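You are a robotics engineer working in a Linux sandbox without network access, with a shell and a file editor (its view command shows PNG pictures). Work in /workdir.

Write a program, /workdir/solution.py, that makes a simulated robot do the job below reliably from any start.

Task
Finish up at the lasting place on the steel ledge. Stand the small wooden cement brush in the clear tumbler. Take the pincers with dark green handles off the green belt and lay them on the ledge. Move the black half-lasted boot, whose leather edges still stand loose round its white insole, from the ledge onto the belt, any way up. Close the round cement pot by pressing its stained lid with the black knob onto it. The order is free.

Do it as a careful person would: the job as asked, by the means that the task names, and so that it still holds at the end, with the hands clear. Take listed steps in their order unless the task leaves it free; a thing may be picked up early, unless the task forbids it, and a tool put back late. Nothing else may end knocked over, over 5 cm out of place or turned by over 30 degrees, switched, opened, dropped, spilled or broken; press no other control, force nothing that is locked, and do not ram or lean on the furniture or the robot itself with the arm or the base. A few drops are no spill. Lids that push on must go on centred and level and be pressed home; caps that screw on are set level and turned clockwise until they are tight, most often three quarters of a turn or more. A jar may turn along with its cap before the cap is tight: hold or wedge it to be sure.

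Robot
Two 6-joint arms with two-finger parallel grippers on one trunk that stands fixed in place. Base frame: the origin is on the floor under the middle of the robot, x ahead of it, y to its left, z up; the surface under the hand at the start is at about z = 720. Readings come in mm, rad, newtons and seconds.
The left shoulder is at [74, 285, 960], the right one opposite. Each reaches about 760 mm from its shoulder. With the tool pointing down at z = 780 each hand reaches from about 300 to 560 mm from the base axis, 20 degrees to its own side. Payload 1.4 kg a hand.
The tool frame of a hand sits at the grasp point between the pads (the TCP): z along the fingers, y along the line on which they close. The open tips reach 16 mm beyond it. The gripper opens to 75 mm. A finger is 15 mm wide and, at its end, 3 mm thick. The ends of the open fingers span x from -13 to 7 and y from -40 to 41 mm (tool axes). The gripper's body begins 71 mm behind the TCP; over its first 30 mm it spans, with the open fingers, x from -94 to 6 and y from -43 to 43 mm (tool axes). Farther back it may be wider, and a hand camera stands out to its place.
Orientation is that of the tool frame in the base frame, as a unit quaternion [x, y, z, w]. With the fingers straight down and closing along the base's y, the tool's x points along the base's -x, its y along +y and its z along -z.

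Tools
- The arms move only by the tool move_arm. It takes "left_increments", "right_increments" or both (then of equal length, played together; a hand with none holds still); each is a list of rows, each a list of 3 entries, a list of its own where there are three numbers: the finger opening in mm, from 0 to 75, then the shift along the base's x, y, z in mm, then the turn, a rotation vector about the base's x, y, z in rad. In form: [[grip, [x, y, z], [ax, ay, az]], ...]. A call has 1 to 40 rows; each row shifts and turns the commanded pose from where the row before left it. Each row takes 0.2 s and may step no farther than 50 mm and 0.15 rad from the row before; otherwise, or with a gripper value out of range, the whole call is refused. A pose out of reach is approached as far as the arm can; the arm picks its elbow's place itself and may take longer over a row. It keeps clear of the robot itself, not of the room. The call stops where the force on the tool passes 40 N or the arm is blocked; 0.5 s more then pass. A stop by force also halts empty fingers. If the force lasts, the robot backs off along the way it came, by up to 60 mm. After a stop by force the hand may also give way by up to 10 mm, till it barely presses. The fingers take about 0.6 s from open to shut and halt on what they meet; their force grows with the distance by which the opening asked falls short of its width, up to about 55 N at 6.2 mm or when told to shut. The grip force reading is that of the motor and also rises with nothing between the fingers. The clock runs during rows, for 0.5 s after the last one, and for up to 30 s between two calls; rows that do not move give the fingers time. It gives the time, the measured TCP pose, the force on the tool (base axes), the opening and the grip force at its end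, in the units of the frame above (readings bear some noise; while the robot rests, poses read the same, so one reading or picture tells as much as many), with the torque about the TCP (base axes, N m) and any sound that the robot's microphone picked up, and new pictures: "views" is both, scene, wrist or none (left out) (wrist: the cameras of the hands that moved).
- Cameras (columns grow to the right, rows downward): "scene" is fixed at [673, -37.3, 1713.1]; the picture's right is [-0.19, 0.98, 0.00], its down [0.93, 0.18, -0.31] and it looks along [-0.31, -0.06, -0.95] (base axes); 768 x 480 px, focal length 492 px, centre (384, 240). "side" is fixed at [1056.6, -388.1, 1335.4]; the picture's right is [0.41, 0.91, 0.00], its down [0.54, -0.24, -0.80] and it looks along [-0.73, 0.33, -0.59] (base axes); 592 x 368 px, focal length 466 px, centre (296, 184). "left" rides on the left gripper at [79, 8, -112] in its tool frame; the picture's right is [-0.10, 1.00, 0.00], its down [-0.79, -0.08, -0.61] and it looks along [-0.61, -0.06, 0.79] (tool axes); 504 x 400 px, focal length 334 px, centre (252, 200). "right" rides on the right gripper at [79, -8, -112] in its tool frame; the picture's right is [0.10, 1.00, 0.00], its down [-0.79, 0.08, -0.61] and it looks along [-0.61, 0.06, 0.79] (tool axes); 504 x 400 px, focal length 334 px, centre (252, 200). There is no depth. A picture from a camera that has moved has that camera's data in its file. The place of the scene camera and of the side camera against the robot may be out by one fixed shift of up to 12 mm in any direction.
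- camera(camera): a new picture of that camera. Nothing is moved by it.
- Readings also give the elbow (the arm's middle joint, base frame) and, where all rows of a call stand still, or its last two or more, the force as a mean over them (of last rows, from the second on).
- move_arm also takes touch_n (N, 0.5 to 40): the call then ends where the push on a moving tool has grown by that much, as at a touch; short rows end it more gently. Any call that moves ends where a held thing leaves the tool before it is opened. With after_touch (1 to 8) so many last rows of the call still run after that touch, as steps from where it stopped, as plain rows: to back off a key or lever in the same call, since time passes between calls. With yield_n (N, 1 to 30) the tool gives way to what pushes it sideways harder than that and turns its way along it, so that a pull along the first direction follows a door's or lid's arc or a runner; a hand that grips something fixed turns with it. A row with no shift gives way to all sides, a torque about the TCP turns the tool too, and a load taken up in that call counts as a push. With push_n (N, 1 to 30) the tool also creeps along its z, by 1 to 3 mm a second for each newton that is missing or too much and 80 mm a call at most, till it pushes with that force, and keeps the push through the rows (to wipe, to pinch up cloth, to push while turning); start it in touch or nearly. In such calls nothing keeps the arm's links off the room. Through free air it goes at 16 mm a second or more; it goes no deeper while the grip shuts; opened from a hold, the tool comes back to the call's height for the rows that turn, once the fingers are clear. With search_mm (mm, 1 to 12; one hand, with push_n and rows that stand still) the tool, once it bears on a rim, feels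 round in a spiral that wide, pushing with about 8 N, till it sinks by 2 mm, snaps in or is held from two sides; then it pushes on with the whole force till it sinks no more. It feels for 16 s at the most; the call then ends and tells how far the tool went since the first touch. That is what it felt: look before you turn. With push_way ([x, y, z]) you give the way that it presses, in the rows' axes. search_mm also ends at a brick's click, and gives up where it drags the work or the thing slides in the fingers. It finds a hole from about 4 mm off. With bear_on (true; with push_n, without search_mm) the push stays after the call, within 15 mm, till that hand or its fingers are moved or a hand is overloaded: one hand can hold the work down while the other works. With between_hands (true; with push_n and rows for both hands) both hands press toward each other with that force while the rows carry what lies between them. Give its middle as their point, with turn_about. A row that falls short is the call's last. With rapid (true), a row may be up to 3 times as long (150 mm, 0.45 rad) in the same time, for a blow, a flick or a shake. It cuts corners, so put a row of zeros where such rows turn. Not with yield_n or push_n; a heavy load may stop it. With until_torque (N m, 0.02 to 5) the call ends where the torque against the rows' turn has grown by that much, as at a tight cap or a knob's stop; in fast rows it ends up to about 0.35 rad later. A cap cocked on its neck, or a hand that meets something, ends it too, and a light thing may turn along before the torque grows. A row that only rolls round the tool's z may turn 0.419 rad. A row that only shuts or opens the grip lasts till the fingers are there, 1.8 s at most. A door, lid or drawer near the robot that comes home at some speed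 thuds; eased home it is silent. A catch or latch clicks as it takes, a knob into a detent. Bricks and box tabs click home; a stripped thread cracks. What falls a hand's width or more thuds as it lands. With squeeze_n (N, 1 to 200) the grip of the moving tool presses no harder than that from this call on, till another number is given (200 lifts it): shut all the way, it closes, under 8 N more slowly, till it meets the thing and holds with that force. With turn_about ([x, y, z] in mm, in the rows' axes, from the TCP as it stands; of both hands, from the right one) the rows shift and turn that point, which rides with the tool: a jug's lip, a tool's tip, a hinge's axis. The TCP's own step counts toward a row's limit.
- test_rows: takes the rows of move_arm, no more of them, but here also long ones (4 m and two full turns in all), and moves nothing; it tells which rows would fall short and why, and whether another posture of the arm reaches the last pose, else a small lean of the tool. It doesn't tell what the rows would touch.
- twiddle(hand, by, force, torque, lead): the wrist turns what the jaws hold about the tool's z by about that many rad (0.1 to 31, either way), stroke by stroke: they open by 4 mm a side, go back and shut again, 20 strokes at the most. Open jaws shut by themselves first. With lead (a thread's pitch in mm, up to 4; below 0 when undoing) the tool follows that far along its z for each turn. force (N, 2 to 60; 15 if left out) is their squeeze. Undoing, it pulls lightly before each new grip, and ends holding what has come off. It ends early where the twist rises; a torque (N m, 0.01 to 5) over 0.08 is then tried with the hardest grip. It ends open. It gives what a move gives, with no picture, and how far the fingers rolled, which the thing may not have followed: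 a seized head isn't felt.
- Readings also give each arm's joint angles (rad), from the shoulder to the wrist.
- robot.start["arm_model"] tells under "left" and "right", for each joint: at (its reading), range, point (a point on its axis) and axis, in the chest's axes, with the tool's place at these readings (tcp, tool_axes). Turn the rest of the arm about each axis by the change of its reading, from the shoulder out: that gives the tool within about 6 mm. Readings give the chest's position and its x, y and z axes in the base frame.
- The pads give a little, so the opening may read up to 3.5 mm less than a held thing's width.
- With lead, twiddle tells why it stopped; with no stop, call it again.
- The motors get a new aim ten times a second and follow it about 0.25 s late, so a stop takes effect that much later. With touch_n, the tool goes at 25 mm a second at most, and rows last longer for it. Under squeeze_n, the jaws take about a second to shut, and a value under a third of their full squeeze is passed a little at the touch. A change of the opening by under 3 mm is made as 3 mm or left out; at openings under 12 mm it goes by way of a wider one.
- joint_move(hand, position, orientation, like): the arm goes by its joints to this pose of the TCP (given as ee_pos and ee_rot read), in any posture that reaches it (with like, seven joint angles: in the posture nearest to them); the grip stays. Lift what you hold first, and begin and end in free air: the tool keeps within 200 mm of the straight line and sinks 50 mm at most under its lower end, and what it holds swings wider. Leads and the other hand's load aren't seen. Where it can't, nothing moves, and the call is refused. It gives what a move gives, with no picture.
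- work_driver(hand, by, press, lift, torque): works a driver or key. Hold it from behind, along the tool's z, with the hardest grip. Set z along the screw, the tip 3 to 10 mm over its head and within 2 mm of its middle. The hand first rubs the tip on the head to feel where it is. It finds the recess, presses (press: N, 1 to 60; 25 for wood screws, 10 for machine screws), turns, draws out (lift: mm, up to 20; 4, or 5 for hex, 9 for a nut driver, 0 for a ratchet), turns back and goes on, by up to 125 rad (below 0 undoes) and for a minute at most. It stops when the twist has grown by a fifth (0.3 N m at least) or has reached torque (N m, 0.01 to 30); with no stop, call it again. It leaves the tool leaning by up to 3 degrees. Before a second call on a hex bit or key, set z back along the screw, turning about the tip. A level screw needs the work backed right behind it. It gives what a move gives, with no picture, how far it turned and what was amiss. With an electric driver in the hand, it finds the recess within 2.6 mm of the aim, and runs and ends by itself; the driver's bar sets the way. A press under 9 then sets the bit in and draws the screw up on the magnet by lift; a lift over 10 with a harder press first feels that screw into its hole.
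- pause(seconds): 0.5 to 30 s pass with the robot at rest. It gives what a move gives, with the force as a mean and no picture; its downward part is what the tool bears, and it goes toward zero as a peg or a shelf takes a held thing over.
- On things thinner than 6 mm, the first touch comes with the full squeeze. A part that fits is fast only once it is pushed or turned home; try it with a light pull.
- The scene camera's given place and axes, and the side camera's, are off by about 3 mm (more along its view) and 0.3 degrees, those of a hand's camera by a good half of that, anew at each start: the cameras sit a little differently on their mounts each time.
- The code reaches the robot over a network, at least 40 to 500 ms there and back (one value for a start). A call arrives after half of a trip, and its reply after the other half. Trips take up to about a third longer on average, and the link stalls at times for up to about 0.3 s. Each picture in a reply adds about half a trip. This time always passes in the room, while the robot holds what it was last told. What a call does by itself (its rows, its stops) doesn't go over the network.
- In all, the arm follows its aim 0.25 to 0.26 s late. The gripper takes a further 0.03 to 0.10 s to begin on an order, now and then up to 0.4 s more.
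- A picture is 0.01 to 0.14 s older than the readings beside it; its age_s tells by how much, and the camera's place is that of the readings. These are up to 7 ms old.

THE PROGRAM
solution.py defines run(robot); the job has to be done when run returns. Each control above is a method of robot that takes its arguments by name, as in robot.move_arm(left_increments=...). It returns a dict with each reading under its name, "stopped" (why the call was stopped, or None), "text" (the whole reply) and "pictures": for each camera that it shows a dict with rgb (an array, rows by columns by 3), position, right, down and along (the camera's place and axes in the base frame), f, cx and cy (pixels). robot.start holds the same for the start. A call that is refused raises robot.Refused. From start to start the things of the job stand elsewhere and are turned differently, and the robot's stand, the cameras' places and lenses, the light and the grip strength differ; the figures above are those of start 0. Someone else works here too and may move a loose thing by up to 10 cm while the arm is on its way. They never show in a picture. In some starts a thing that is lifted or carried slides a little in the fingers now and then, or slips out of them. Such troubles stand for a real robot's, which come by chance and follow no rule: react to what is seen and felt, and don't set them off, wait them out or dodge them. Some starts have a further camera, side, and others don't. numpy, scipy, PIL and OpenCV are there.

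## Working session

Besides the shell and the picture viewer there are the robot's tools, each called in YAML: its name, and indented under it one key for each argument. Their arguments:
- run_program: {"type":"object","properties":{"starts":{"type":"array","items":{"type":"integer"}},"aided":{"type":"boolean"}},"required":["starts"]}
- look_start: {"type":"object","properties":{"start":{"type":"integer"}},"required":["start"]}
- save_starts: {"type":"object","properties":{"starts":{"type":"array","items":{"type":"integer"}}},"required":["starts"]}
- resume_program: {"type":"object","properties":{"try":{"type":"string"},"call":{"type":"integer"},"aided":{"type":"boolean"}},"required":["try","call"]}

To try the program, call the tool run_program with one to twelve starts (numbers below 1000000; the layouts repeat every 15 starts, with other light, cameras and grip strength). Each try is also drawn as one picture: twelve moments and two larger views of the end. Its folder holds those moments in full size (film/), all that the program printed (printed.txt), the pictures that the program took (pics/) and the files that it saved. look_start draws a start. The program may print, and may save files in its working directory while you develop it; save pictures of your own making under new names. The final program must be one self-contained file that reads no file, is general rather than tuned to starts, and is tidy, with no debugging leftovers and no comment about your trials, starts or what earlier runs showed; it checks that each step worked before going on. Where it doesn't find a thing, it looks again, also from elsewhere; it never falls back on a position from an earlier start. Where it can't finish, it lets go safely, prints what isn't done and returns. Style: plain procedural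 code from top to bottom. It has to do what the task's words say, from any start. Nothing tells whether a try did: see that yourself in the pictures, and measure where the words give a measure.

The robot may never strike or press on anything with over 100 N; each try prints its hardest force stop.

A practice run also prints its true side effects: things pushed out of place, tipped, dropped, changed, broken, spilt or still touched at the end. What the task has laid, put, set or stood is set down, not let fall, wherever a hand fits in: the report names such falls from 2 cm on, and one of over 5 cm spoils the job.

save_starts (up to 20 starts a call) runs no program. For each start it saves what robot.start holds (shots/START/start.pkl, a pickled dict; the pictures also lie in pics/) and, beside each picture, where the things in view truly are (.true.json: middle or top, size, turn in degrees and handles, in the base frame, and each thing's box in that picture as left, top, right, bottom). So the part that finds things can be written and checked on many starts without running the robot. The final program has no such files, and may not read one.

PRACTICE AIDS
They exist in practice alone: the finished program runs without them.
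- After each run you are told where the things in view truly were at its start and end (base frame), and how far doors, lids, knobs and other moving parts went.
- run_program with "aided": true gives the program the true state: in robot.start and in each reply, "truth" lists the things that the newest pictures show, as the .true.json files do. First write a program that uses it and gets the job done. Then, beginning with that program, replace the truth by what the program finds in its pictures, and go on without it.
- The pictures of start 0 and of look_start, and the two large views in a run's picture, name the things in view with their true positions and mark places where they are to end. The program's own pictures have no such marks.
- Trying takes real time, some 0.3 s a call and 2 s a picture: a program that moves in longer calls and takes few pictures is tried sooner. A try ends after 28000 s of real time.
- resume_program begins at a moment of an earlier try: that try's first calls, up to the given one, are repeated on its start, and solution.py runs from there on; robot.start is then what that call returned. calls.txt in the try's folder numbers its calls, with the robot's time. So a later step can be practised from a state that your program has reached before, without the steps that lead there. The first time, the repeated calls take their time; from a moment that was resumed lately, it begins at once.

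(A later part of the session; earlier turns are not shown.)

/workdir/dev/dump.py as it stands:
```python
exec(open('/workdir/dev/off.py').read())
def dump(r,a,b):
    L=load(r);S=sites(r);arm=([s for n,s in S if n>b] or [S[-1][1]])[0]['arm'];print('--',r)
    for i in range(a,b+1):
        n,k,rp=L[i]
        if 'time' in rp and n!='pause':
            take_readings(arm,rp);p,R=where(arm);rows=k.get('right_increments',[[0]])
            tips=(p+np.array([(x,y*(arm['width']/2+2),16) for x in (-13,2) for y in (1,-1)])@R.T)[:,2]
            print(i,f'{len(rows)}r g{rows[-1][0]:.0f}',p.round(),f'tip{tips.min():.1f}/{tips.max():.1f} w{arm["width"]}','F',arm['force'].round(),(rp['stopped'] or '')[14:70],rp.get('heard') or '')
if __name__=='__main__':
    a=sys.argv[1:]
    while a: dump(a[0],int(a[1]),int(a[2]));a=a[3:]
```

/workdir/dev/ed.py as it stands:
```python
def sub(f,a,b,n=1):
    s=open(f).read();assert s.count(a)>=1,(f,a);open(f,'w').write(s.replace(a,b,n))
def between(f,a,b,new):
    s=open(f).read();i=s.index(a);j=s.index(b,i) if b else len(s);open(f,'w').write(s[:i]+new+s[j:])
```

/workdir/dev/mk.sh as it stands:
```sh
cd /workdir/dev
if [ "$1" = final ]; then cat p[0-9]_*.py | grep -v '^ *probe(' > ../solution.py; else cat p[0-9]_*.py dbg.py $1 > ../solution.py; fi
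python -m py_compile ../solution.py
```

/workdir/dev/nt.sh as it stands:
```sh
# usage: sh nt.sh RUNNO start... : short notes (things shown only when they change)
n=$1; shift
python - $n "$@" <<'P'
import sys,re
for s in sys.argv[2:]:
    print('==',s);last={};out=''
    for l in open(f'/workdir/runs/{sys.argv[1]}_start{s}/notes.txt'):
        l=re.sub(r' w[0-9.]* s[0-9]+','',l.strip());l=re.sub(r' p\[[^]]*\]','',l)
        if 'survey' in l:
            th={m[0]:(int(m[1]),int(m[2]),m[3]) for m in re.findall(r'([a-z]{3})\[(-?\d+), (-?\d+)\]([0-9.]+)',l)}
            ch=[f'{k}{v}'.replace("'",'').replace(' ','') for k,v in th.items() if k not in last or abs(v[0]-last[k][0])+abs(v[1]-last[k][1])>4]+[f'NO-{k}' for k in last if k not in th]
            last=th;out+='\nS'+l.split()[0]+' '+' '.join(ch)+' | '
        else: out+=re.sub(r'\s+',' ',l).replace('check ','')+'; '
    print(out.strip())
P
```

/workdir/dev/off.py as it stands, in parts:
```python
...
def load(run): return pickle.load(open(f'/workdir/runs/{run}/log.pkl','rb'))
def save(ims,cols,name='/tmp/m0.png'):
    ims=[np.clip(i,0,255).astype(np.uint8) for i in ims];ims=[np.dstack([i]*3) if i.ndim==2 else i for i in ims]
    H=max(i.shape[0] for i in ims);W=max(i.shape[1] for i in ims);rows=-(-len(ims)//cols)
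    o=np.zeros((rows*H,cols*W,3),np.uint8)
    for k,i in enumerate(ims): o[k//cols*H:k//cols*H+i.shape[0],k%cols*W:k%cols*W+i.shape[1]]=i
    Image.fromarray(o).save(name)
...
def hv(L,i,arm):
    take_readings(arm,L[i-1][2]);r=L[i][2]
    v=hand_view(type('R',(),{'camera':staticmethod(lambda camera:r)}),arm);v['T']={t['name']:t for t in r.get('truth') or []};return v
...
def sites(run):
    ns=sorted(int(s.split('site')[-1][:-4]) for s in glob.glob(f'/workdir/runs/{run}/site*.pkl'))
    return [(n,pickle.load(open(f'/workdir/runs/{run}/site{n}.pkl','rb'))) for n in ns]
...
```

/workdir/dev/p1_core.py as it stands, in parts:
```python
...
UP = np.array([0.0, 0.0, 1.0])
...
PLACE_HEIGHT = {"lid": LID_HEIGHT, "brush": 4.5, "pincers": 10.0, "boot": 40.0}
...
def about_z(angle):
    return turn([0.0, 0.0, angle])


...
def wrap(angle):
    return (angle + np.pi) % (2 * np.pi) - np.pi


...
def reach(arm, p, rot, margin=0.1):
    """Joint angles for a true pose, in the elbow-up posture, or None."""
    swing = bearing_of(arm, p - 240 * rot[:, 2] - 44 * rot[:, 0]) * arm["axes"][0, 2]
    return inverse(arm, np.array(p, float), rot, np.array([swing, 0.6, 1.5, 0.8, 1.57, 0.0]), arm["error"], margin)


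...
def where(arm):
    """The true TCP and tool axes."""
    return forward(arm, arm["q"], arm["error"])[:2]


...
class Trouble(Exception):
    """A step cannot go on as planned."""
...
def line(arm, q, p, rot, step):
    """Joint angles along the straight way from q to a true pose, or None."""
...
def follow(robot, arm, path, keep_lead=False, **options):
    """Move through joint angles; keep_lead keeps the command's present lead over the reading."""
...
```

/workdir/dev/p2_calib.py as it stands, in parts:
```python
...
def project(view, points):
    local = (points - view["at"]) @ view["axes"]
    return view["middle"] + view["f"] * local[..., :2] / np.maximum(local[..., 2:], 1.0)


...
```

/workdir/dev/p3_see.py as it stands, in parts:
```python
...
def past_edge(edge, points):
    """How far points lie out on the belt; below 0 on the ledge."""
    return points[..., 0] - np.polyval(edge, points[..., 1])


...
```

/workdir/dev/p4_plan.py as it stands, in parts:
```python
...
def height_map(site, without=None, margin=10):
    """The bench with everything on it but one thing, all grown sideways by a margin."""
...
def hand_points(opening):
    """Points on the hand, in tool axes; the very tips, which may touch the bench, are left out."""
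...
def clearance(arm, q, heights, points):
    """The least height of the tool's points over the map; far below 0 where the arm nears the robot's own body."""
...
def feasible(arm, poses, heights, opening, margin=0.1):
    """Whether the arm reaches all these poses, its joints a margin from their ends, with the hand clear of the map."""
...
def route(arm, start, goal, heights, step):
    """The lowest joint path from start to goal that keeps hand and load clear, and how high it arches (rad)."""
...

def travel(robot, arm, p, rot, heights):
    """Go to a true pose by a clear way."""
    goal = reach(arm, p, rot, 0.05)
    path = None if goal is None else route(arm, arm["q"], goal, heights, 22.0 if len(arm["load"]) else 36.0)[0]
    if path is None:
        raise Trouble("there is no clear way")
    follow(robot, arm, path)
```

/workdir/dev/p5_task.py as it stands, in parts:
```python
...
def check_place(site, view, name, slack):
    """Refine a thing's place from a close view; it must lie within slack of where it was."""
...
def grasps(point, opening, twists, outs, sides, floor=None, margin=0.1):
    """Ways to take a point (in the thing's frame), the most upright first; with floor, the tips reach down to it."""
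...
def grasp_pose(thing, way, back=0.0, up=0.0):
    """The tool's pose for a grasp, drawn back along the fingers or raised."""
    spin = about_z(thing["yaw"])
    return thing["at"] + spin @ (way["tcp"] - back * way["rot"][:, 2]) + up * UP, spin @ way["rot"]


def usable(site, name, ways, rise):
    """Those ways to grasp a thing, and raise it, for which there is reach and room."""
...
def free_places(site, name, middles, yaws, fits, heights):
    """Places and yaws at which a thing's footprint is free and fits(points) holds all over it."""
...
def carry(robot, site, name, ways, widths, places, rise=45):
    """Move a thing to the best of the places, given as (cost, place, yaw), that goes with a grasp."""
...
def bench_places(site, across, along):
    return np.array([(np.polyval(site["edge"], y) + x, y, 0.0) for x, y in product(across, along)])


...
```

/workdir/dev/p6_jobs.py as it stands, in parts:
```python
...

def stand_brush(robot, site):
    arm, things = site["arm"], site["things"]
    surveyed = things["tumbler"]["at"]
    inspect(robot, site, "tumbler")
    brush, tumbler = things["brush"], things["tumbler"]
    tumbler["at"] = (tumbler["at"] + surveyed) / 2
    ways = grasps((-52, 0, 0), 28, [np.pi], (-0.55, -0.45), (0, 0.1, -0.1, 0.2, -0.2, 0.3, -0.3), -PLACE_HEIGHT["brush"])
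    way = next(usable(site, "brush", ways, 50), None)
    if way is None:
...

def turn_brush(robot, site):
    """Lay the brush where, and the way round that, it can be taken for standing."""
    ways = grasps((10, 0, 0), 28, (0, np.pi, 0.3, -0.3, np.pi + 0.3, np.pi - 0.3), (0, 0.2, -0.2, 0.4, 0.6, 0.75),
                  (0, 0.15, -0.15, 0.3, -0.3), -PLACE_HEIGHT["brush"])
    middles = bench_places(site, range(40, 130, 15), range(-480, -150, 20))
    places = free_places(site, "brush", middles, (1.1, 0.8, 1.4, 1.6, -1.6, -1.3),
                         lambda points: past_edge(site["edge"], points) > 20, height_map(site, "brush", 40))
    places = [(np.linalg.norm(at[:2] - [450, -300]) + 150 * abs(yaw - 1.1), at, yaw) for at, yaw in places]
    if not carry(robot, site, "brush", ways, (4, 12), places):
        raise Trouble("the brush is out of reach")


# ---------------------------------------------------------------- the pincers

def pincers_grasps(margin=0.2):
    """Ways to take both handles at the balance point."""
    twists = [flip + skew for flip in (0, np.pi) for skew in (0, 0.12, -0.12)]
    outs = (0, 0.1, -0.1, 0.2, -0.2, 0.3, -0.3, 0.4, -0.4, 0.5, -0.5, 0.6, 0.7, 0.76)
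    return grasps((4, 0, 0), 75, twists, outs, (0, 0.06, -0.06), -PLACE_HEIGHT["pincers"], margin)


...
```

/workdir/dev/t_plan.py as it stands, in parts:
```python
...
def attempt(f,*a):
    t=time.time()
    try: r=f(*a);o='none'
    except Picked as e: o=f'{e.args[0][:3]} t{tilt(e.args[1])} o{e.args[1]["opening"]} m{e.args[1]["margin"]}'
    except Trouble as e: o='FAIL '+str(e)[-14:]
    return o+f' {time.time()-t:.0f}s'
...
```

```bash
cd /workdir/dev; sh nt.sh 023 151 153 156 | cut -c1-330
```

```text
== 151
S38 lid(504,-399,0.93) pot(351,-408,0.74) tum(225,28,0.80) bru(450,-308,0.59) pin(570,-114,0.58) boo(261,-262,0.80) | 41 pot [3. 4.5] 0.75/1.00; 44 lid [-1.5 0. ] 0.98/1.00; 48 lid [0. 0.] 0.75/0.85; 55 down [-0.1 -0.6 -0.4] F1; 56 shut 22.2; 67 rim [0.1 0.2 0. ] 0.25 F-2; 71 over F-1; 80 contact F8; 88 pressed F28; 94 lid lean 
S97 lid(354,-405,0.61) pot(354,-405,0.61) | 100 tumbler [0. 3.] 0.89/1.00; 103 brush [-1. 0.] 0.36/0.46; 108 brush [0. 1.] 0.39/0.49; 118 down [ 1.6 -1.2 -7.3] F7; 119 shut 7.6; 
S127 bru(478,-260,0.73) | 130 tumbler [0. 3.] 0.85/1.00; 133 brush [ 1. -3.] 0.76/0.86; 136 brush [0. 0.] 0.81/0.92; 143 down [ 0.2 0.5 -4.1] F9; 144 shut 7.6; 
S155 bru(483,-299,0.81) | 158 tumbler [0. 3.] 0.87/1.00; 161 brush [2. 1.] 0.77/0.84; 165 brush [0. 2.] 0.79/0.87; 172 down [ 1.1 0.9 -4. ] F9; 173 shut 7.6; 
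S184 bru(462,-282,0.76) | 187 tumbler [0. 3.] 0.84/1.00; 190 brush [2. 2.] 0.73/0.83; 193 brush [0. 1.] 0.75/0.87; 201 down [-1. 0.4 -3.7] F10; 202 shut 7.6; 
S213  | 216 tumbler [0. 3.] 0.85/1.00; 219 brush [2. 1.] 0.73/0.83; 222 brush [0. 1.] 0.75/0.86; 228 down [-3.7 -0.9 -3.7] F9; 229 shut 7.6; 
S240  | 243 tumbler [0. 3.] 0.86/1.00; 246 brush [2. 2.] 0.75/0.85; 250 brush [1. 3.] 0.75/0.87; 257 down [ 0. 1.6 -4. ] F9; 258 shut 7.6; 
S268  | 
S272  | 
S276  | 
S280  | 
S284  | 
S288  | 
S292  | 295 pincers [ 0.6 -0.9] 0.45/0.81; 299 pincers [ 1. -1.6] 0.38/0.85; 307 down [ 2.9 0.5 -0.1] F9; 308 shut 43.2; 
S319 pin(301,175,0.63) | 322 tumbler [0. 3.] 0.87/1.00; 325 brush [1. 0.] 0.73/0.83; 328 brush [0. 0.] 0.74/0.86; 335 down [ 2.9 -0.3 -3.7] F8; 336 shut 7.6; 
S348 bru(469,-281,0.73) | 351 tumbler [0. 1.5] 0.80/1.00; 354 brush [2. 1.] 0.74/0.83; 358 brush [0. 0.] 0.76/0.86; 366 down [-1.7 -1. -3.9] F10; 367 shut 7.6; 
S378 bru(461,-282,0.78) | 381 tumbler [0. 3.] 0.83/1.00; 384 brush [2. 3.] 0.73/0.84; 387 brush [0. 0.] 0.76/0.87; 394 down [ 2.1 0.2 -4.2] F9; 395 shut 7.6; 
S406  | 409 tumbler [0. 1.5] 0.80/1.00; 412 brush [2. 1.] 0.74/0.85; 415 brush [0. 1.] 0.75/0.87; 423 down [ 1. 0.9 -3.8] F9; 424 shut 7.6; 
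S436  | 439 tumbler [0. 3.] 0.81/1.00; 442 brush [1. 0.] 0.73/0.83; 445 brush [0. 0.] 0.75/0.86; 452 down [-0.2 -0.2 -4.1] F10; 453 shut 7.6; 
S465  | 468 tumbler [0. 3.] 0.81/1.00; 471 brush [2. 2.] 0.75/0.85; 475 brush [0. 2.] 0.77/0.87; 483 down [-3.9 -0.3 -4.2] F10; 484 shut 7.6; 
S495 bru(460,-282,0.76) | 
S499  | 
S503  | 
S507  | 
S511  | 
S515  | 
S519  |
== 153
S38 lid(520,-405,0.91) pot(348,-376,0.77) tum(241,26,0.70) bru(467,-315,0.61) pin(616,-218,0.69) boo(279,-266,0.82) | 41 pot [-6. -7.5] 0.79/1.00; 44 lid [-3. -4.5] 0.92/1.00; 49 lid [ 1.5 -1.5] 0.71/0.82; 56 down [0. 0. 0.] F2; 57 shut 22.6; 68 rim [-0.5 -0.2 0. ] 0.25 F-3; 75 over F-1; 82 contact F9; 91 pressed F28; 96 lid lea
S99 lid(343,-382,0.57) pot(343,-382,0.57) | 102 tumbler [0. 3.] 0.89/1.00; 105 brush [-5. -5.] 0.39/0.49; 110 brush [2. 2.] 0.37/0.50; 118 down [ 2.5 -2.2 -0.3] F11; 119 shut 8.1; 125 scene [-1.5 0. 0. ] 0.60 F-1; 136 lag 7.1 F1; 140 stood 1.00 22 F1; 
S144 tum(244,30,0.66) bru(264,25,1.00) | 148 pincers [-2. 4.] 0.55/0.81; 153 pincers [ 1. -4.] 0.51/0.68; 161 down [-1.5 1.2 -1.2] F9; 162 shut 42.6; 
S174 bru(261,22,1.00) pin(531,-444,0.69) | 177 boot [0. 5.] 0.73/1.00; 181 boot [ 1. -4.] 0.79/1.00; 185 down [-0.9 -0.3 -0.5] F2; 186 shut 37.4; 191 dragged F1; 
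S201 lid(342,-386,0.58) pot(342,-386,0.58) bru(264,25,1.00) boo(530,-263,0.94) | 204 pincers [-4. 2.] 0.49/0.75; 209 pincers [2. 5.] 0.49/0.81; 218 down [-2.4 0.3 1.9] F10; 219 shut 40.6; 
S227 lid(343,-382,0.57) pot(343,-382,0.57) pin(512,-420,0.67) | 230 pincers [-3. 4.] 0.51/0.78; 234 pincers [2. 4.] 0.47/0.80; 240 down [-2.2 1. 1.9] F9; 241 shut 33.1; 
S248 lid(342,-386,0.57) pot(342,-386,0.57) pin(518,-422,0.70) | 251 pincers [-1. 4.] 0.52/0.78; 256 pincers [2. 2.] 0.49/0.80; 263 down [-0.7 1.7 1.8] F9; 264 shut 32.8; 
S276 lid(343,-382,0.56) pot(343,-382,0.56) | 279 pincers [0. 5.] 0.51/0.79; 284 pincers [1. 2.] 0.49/0.80; 291 down [-2.9 1. 2. ] F10; 292 shut 40.9; 
S304 pin(331,-190,0.72) |
== 156
S38 lid(563,-404,0.94) pot(354,-398,0.72) tum(290,196,0.72) bru(511,-315,0.45) pin(625,-230,0.62) boo(321,-265,0.82) | 41 pot [3. 0.] 0.79/1.00; 44 lid [0. 1.5] 0.97/1.00; 49 lid [0. 0.] 0.75/0.85; 56 down [ 0.5 0.5 -0.8] F0; 57 shut 22.4; 66 rim [ 0. -0.6 0. ] 0.25 F-1; 71 over F-2; 81 contact F9; 89 pressed F30; 95 lid lean 1.
S98 lid(357,-388,0.55) pot(357,-388,0.55) | 101 tumbler [3. 6.] 0.92/1.00; 104 brush [-9. 2.] 0.34/0.45; 108 brush [3. 0.] 0.37/0.52; 117 down [ 0.4 -0.9 -7.3] F8; 118 shut 7.9; 
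S124 bru(504,-320,0.50) | 127 tumbler [3. 6.] 0.92/1.00; 130 brush [-8. 1.] 0.31/0.45; 135 brush [3. 1.] 0.34/0.50; 145 down [ 0.6 -1.5 -7. ] F8; 146 shut 7.9; 153 scene [ 1.5 -1.5 0. ] 0.41 F1; 162 lag 8.2 F0; 166 stood 1.00 8 F-0; 
S170 lid(356,-393,0.56) pot(356,-393,0.56) tum(291,201,0.70) bru(301,196,1.00) | 173 pincers [-3.7 -5.9] 0.59/0.81; 178 pincers [ 2.9 -0.3] 0.34/0.48; 188 down [-2. -0.8 -3.5] F10; 189 shut 11.9; 
S199 pin(537,-237,0.57) | 202 pincers [-2. -2.] 0.50/0.72; 206 pincers [ 0. -1.] 0.57/0.75; 213 down [-1.4 0.7 -2.3] F10; 214 shut 42.9; 
S225 lid(357,-388,0.55) pot(357,-388,0.55) pin(580,-416,0.59) | 228 boot [4. 4.] 0.74/1.00; 232 boot [ 2. -1.] 0.74/1.00; 237 down [ 0.3 -0.5 -0. ] F1; 238 shut 40.3; 242 dragged F-0; 
S251 lid(356,-393,0.55) pot(356,-393,0.55) boo(570,-265,0.92) | 254 pincers [-6. -4.] 0.44/0.76; 258 pincers [ 2. -2.] 0.42/0.71; 269 down [ 0.9 -0. -3.7] F8; 270 shut 42.9; 
S280 lid(357,-388,0.55) pot(357,-388,0.55) pin(365,-220,0.60) |
```

```bash
cd /workdir/dev; python dump.py 023_start153 210 222 023_start153 238 244 023_start153 264 272 023_start151 114 122 023_start156 116 120; python - <<'P'
exec(open('/workdir/dev/off.py').read())
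L=load('023_start153');S=sites('023_start153')
def draw(v,th,col=(255,0,0)):
    im=v['rgb'].copy()
    for st,w,pts in th['shape']:
        P=th['at']+np.c_[pts,np.zeros(len(pts))]@about_z(th['yaw']).T
        cv2.polylines(im,[np.int32(project(v,P))],w==0,col,1)
    return im
ims=[]
for n0,n1,idx in ((201,227,(204,209)),(227,248,(230,234))):
    s=dict(S)[n0];arm=dict(S)[n1]['arm'];s['arm']=arm
    for i in idx:
        v=hv(L,i,arm);check_place(s,v,'pincers',28);ims.append(draw(v,s['things']['pincers'])[:300]);print(i,np.degrees(arm['q']),where(arm)[1][:,2]*100)
save(ims,2)
P
```

```text
-- 023_start153
210 3r g75 [ 531. -440.  749.] tip733.0/733.4 w75.1 F [-4.  0.  2.]  
211 1r g75 [ 532. -439.  744.] tip727.8/728.6 w75.1 F [ 2. -0.  2.]  
212 1r g75 [ 529. -437.  742.] tip726.0/726.2 w75.1 F [3. 0. 1.]  
213 3r g75 [ 526. -437.  734.] tip717.7/718.5 w75.1 F [-4.  0.  3.]  
214 2r g75 [ 526. -437.  734.] tip717.7/718.5 w74.8 F [-4.  1.  3.]  
215 2r g75 [ 526. -438.  734.] tip717.7/718.5 w74.8 F [-7.  2.  5.]  
216 2r g75 [ 526. -437.  734.] tip717.6/718.6 w74.8 F [-9.  3.  6.]  
217 2r g75 [ 526. -437.  734.] tip717.5/718.5 w74.8 F [-11.   3.   8.]  
218 2r g75 [ 526. -438.  734.] tip717.4/718.4 w74.8 F [-10.   2.  10.]  
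219 6r g0 [ 530. -439.  733.] tip717.3/717.6 w40.6 F [-1.  0.  9.]  
220 7r g0 [ 520. -435.  754.] tip737.2/739.4 w40.6 F [ 2.  0. -6.]  
221 2r g0 [ 532. -436.  778.] tip761.6/762.0 w40.6 F [-3. -0. -4.]  
222 29r g0 [ 509. -389.  847.] tip831.4/831.6 w0.0 F [-1.  0.  0.]  5 (right hand): the held thing left the tool; the comma thud
-- 023_start153
238 2r g75 [ 508. -412.  734.] tip717.5/718.1 w74.8 F [-8.  0.  7.]  
239 2r g75 [ 508. -412.  734.] tip717.2/718.1 w74.5 F [-9.  1.  8.]  
240 2r g75 [ 508. -412.  734.] tip717.2/718.4 w74.5 F [-6.  1.  9.]  
241 6r g0 [ 511. -413.  733.] tip717.2/717.7 w33.1 F [-6.  1.  9.]  
242 7r g0 [ 499. -409.  758.] tip741.0/743.1 w33.1 F [ 1.  0. -6.]  
243 2r g0 [ 516. -412.  780.] tip763.6/763.8 w0.0 F [-1.  0.  1.]  2 (right hand): the held thing left the tool; the comma 
244 4r g75 [ 516. -412.  780.] tip764.1/764.3 w75.1 F [ 0.  0. -0.]  
-- 023_start153
264 6r g0 [ 521. -415.  734.] tip717.5/717.6 w32.8 F [-1.  0.  8.]  
265 7r g0 [ 510. -412.  756.] tip739.3/741.0 w32.8 F [-1.  0. -5.]  
266 2r g0 [ 523. -414.  780.] tip764.3/764.4 w32.8 F [ 7. -1. -6.]  
267 7r g0 [ 526. -415.  761.] tip744.7/745.7 w32.8 F [ 0. -0. -2.]  
268 2r g0 [ 518. -416.  741.] tip724.3/724.7 w32.8 F [ 0.  1. -2.]  
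269 1r g0 [ 519. -414.  741.] tip725.0/725.3 w32.8 F [ 0.  0. -3.]  
270 4r g0 [ 520. -416.  734.] tip718.4/718.5 w32.8 F [-4.  1. -0.]  
271 4r g57 [ 522. -418.  735.] tip718.5/719.4 w56.8 F [ 2. -1. -2.]  
272 8r g57 [ 517. -417.  816.] tip799.6/800.4 w56.8 F [-8.  1. -1.]  
-- 023_start151
114 2r g28 [ 449. -360.  732.] tip710.4/720.1 w28.2 F [-2.  0.  2.]  
115 2r g28 [ 449. -360.  731.] tip709.5/719.0 w28.1 F [-4.  1.  4.]  
116 2r g28 [ 449. -361.  731.] tip709.3/718.8 w28.1 F [-4.  1.  6.]  
117 2r g28 [ 449. -361.  731.] tip709.1/718.8 w28.1 F [-5.  2.  7.]  
118 2r g28 [ 449. -361.  730.] tip708.7/718.5 w28.1 F [-5.  1.  7.]  
119 6r g0 [ 455. -361.  729.] tip708.9/716.3 w7.6 F [-0. -1.  5.]  
120 8r g0 [ 452. -360.  772.] tip751.1/758.9 w7.6 F [ 0. -0. -2.]  
121 1r g0 [ 457. -362.  782.] tip762.0/769.3 w7.6 F [ 9. -5. -3.]  
122 37r g0 [ 446. -237.  870.] tip851.6/856.3 w0.0 F [-2.  0. -0.]  10 (right hand): the held thing left the tool; the comm thud
-- 023_start156
116 2r g28 [ 503. -366.  730.] tip709.0/717.2 w27.7 F [-6.  2.  6.]  
117 2r g28 [ 504. -366.  729.] tip708.6/716.9 w27.7 F [-4. -1.  8.]  
118 6r g0 [ 504. -366.  729.] tip708.8/717.0 w7.9 F [-5.  1.  8.]  
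119 8r g0 [ 502. -365.  771.] tip750.9/759.1 w0.0 F [-1.  0. -1.]  8 (right hand): the held thing left the tool; the comma 
120 4r g28 [ 502. -365.  771.] tip750.7/759.3 w28.1 F [ 1.  0. -1.]  
204 [-11.2  60.4  49.2  75.8  89.3 -82.4] [  -0.5    0.5 -100. ]
209 [-11.2  63.   58.9  63.8  89.6 -83.8] [  -1.     0.1 -100. ]
230 [ -9.2  53.2  63.3  68.8  89.5 -81.3] [  -0.1    0.1 -100. ]
234 [ -8.5  57.6  68.8  58.7  89.6 -81. ] [   0.2   -0.1 -100. ]
```

View /tmp/m0.png

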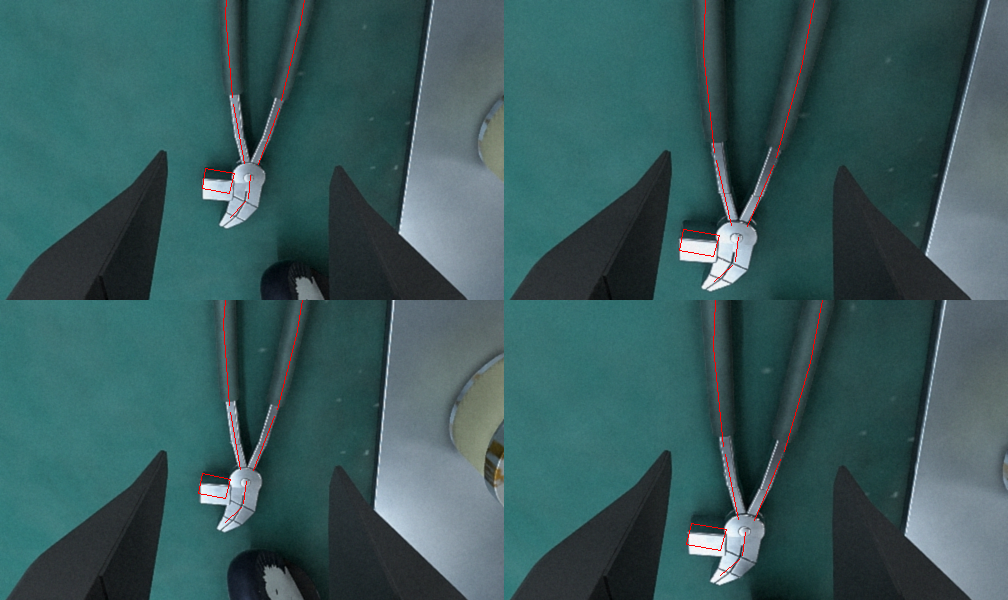

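```bash
cd /workdir/dev; python - <<'P'
exec(open('/workdir/dev/off.py').read())
S=dict(sites('023_start151'))
for n in (97,127,155,184):
    s=S[n];t=s['things']['brush'];arm=s['arm'];H=height_map(s,'brush',5)
    print(n,t['at'],t['yaw'])
    ways = grasps((-52, 0, 0), 28, [np.pi], (-0.55, -0.45), (0, 0.1, -0.1, 0.2, -0.2, 0.3, -0.3), -PLACE_HEIGHT["brush"])
    for w in ways[:5]:
        P=[grasp_pose(t,w),grasp_pose(t,w,back=90),grasp_pose(t,w,up=50)]
        Q=[reach(arm,*p) for p in P]
        print('  ',f"{w['cost']:.2f}",P[0][0],P[0][1][:,2]*100,[None if q is None else round(float(clearance(arm,q,H,hand_points(28)))) for q in Q],np.degrees(Q[0]) if Q[0] is not None else None)
P
```

```text
97 [ 448.5 -309.   720.5] 1.5557963267948969
   0.00 [ 447.7 -361.4  736.4] [  0.8  52.3 -85.3] [-25, 83, 25] [-24.9  63.1  77.1  55.6  61.   60.3]
   0.10 [ 447.7 -360.4  736.1] [  0.7  43.5 -90. ] [-30, 69, 20] [-23.2  59.5  81.4  51.3  65.8  63.4]
   0.25 [ 446.7 -361.4  738. ] [  9.3  52.1 -84.8] [-39, 46, 11] [-25.6  59.5  84.2  47.5  58.9  58.9]
   0.25 [ 448.7 -361.5  738. ] [ -7.7  52.4 -84.8] [-19, None, 31] [-24.2  66.9  69.2  64.2  63.   61.8]
   0.35 [ 446.7 -360.4  737.7] [  9.6  43.4 -89.6] [-33, 30, 17] [-24.   55.8  88.8  42.8  63.7  62.2]
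127 [ 478.5 -260.   720.5] 2.125195030369566
   0.00 [ 506.1 -304.6  736.4] [-27.5  44.4 -85.3] [None, None, None] None
   0.10 [ 505.5 -303.7  736.1] [-22.9  37.  -90. ] [None, None, None] None
   0.25 [ 505.2 -305.1  738. ] [-20.3  48.9 -84.8] [None, None, None] None
   0.25 [ 507. -304.  738.] [-34.8  40.  -84.8] [None, None, None] None
   0.35 [ 504.7 -304.3  737.7] [-15.3  41.7 -89.6] [None, None, None] None
155 [ 483.5 -299.   720.5] 1.0937974071493395
   0.00 [ 459.4 -345.6  736.4] [ 24.   46.4 -85.3] [-67, -2, -17] [-23.7  51.1 103.   25.3  57.9  92.2]
   0.10 [ 459.9 -344.7  736.1] [ 20.   38.6 -90. ] [-56, 6, -6] [-21.7  49.3 103.1  26.5  63.7  94.2]
   0.25 [ 458.5 -345.1  738. ] [ 31.6  42.5 -84.8] [-70, -10, -20] [-23.6  48.2 109.3  16.   58.3  92.3]
   0.25 [ 460.3 -346.1  738. ] [ 16.4  50.3 -84.8] [-63, 10, -13] [-23.8  53.9  96.4  34.9  57.6  92.1]
   0.35 [ 459.  -344.2  737.7] [ 28.   34.5 -89.6] [-59, 4, -9] [-21.5  46.2 109.7  17.1  64.3  94.4]
184 [ 462.5 -282.   720.5] 1.0937974071493395
   0.00 [ 438.4 -328.6  736.4] [ 24.   46.4 -85.3] [-67, -9, -17] [-22.6  47.5 111.2  20.   58.   93.5]
   0.10 [ 438.9 -327.7  736.1] [ 20.   38.6 -90. ] [-58, -3, -8] [-20.5  45.6 111.2  21.4  63.8  95.6]
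   0.25 [ 437.5 -328.1  738. ] [ 31.6  42.5 -84.8] [-70, -10, -20] [-22.4  44.9 117.1  10.8  58.5  93.7]
   0.25 [ 439.3 -329.1  738. ] [ 16.4  50.3 -84.8] [-66, -6, -16] [-22.8  50.  105.   29.4  57.5  93.3]
   0.35 [ 438.  -327.2  737.7] [ 28.   34.5 -89.6] [-60, -4, -10] [-20.2  42.8 117.4  12.2  64.5  95.9]
```

```bash
cd /workdir/dev; cat > /tmp/e.py <<'P'
exec(open('ed.py').read())
between('p4_plan.py','def travel(robot','','''def travel(robot, arm, p, rot, heights):
    """Go to a true pose by a clear way; where there is none, by one that begins higher up."""
    goal, (p_now, rot_now) = reach(arm, p, rot, 0.05), where(arm)
    for rise in (0, 40, 80) if goal is not None else ():
        climb = line(arm, arm["q"], p_now + rise * UP, rot_now, 15) if rise else []
        if climb is not None:
            path = route(arm, [arm["q"], *climb][-1], goal, heights, 22.0 if len(arm["load"]) else 36.0)[0]
            if path is not None:
                return follow(robot, arm, [*climb, *path])
    raise Trouble("there is no clear way")
''')
sub('p6_jobs.py','''    ways = grasps((-52, 0, 0), 28, [np.pi], (-0.55, -0.45), (0, 0.1, -0.1, 0.2, -0.2, 0.3, -0.3), -PLACE_HEIGHT["brush"])
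    way = next(usable(site, "brush", ways, 50), None)''','''    way = next(usable(site, "brush", standing_grasps(), 50), None)''')
sub('p6_jobs.py','''def stand_brush(robot, site):''','''def standing_grasps():
    """Ways to take the end of the brush's handle slantwise, so that the brush can be brought upright."""
    return grasps((-52, 0, 0), 28, [np.pi], (-0.55, -0.45), (0, 0.1, -0.1, 0.2, -0.2, 0.3, -0.3), -PLACE_HEIGHT["brush"])


def stand_brush(robot, site):''')
between('p6_jobs.py','def turn_brush(robot','# ---------------------------------------------------------------- the pincers','''def turn_brush(robot, site):
    """Lay the brush where, and the way round that, it can be taken for standing."""
    brush, heights, standing = site["things"]["brush"], height_map(site, "brush", 30), standing_grasps()[0]
    ways = grasps((10, 0, 0), 28, (0, np.pi, 0.3, -0.3, np.pi + 0.3, np.pi - 0.3), (0, 0.2, -0.2, 0.4, 0.6, 0.75),
                  (0, 0.15, -0.15, 0.3, -0.3), -PLACE_HEIGHT["brush"])
    middles = bench_places(site, range(40, 240, 25), range(-480, -20, 35))
    places = free_places(site, "brush", middles, np.arange(-4, 5) * 0.4,
                         lambda points: past_edge(site["edge"], points) > 20, heights)
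    places = [(np.linalg.norm(at - brush["at"]) + 40 * abs(wrap(yaw - brush["yaw"])), at, yaw) for at, yaw in places
              if feasible(site["arm"], [grasp_pose({"at": at, "yaw": yaw}, standing, back) for back in (0, 90)], heights, 28, 0.2)]
    if not carry(robot, site, "brush", ways, (4, 12), places):
        raise Trouble("the brush is out of reach")


''')
sub('p6_jobs.py','return grasps((4, 0, 0), 75','return grasps((-3, 0, 0), 75')
P
python /tmp/e.py; cat > /tmp/b.py <<'P'
import sys;sys.path.insert(0,'/workdir/dev')
from t_plan import *
import off
class Got(Exception): pass
def fcarry(robot,site,name,ways,widths,places,rise=45):
    print('   places',len(places),[(round(c),a[:2].round().tolist(),round(y,1)) for c,a,y in sorted(places,key=lambda p:p[0])[:3]]);return carry0(robot,site,name,ways,widths,places,rise)
carry0=off.carry;off.carry=fcarry
S=dict(sites('023_start151'))
for n in (97,127,184):
    s=S[n];print(n,len(list(usable(s,'brush',standing_grasps(),50))),attempt(turn_brush,None,s))
P
python /tmp/b.py
```

```text
   places 35 [(50, [477.0, -270.0], np.float64(1.6)), (99, [527.0, -340.0], np.float64(1.2)), (99, [502.0, -375.0], np.float64(1.2))]
97 1 bru t0.0 o28 m0.1 1s
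   places 35 [(31, [477.0, -270.0], np.float64(1.6)), (111, [552.0, -270.0], np.float64(1.2)), (123, [552.0, -305.0], np.float64(1.2))]
127 0 bru t0.0 o28 m0.1 1s
   places 35 [(39, [477.0, -270.0], np.float64(1.6)), (91, [527.0, -340.0], np.float64(1.2)), (95, [552.0, -270.0], np.float64(1.2))]
184 0 bru t0.0 o28 m0.1 1s
```

```bash
cd /workdir/dev; sed -i 's/return grasps((-3, 0, 0), 75/return grasps((0, 0, 0), 75/' p6_jobs.py; sh mk.sh
```

```text
(no output)
```

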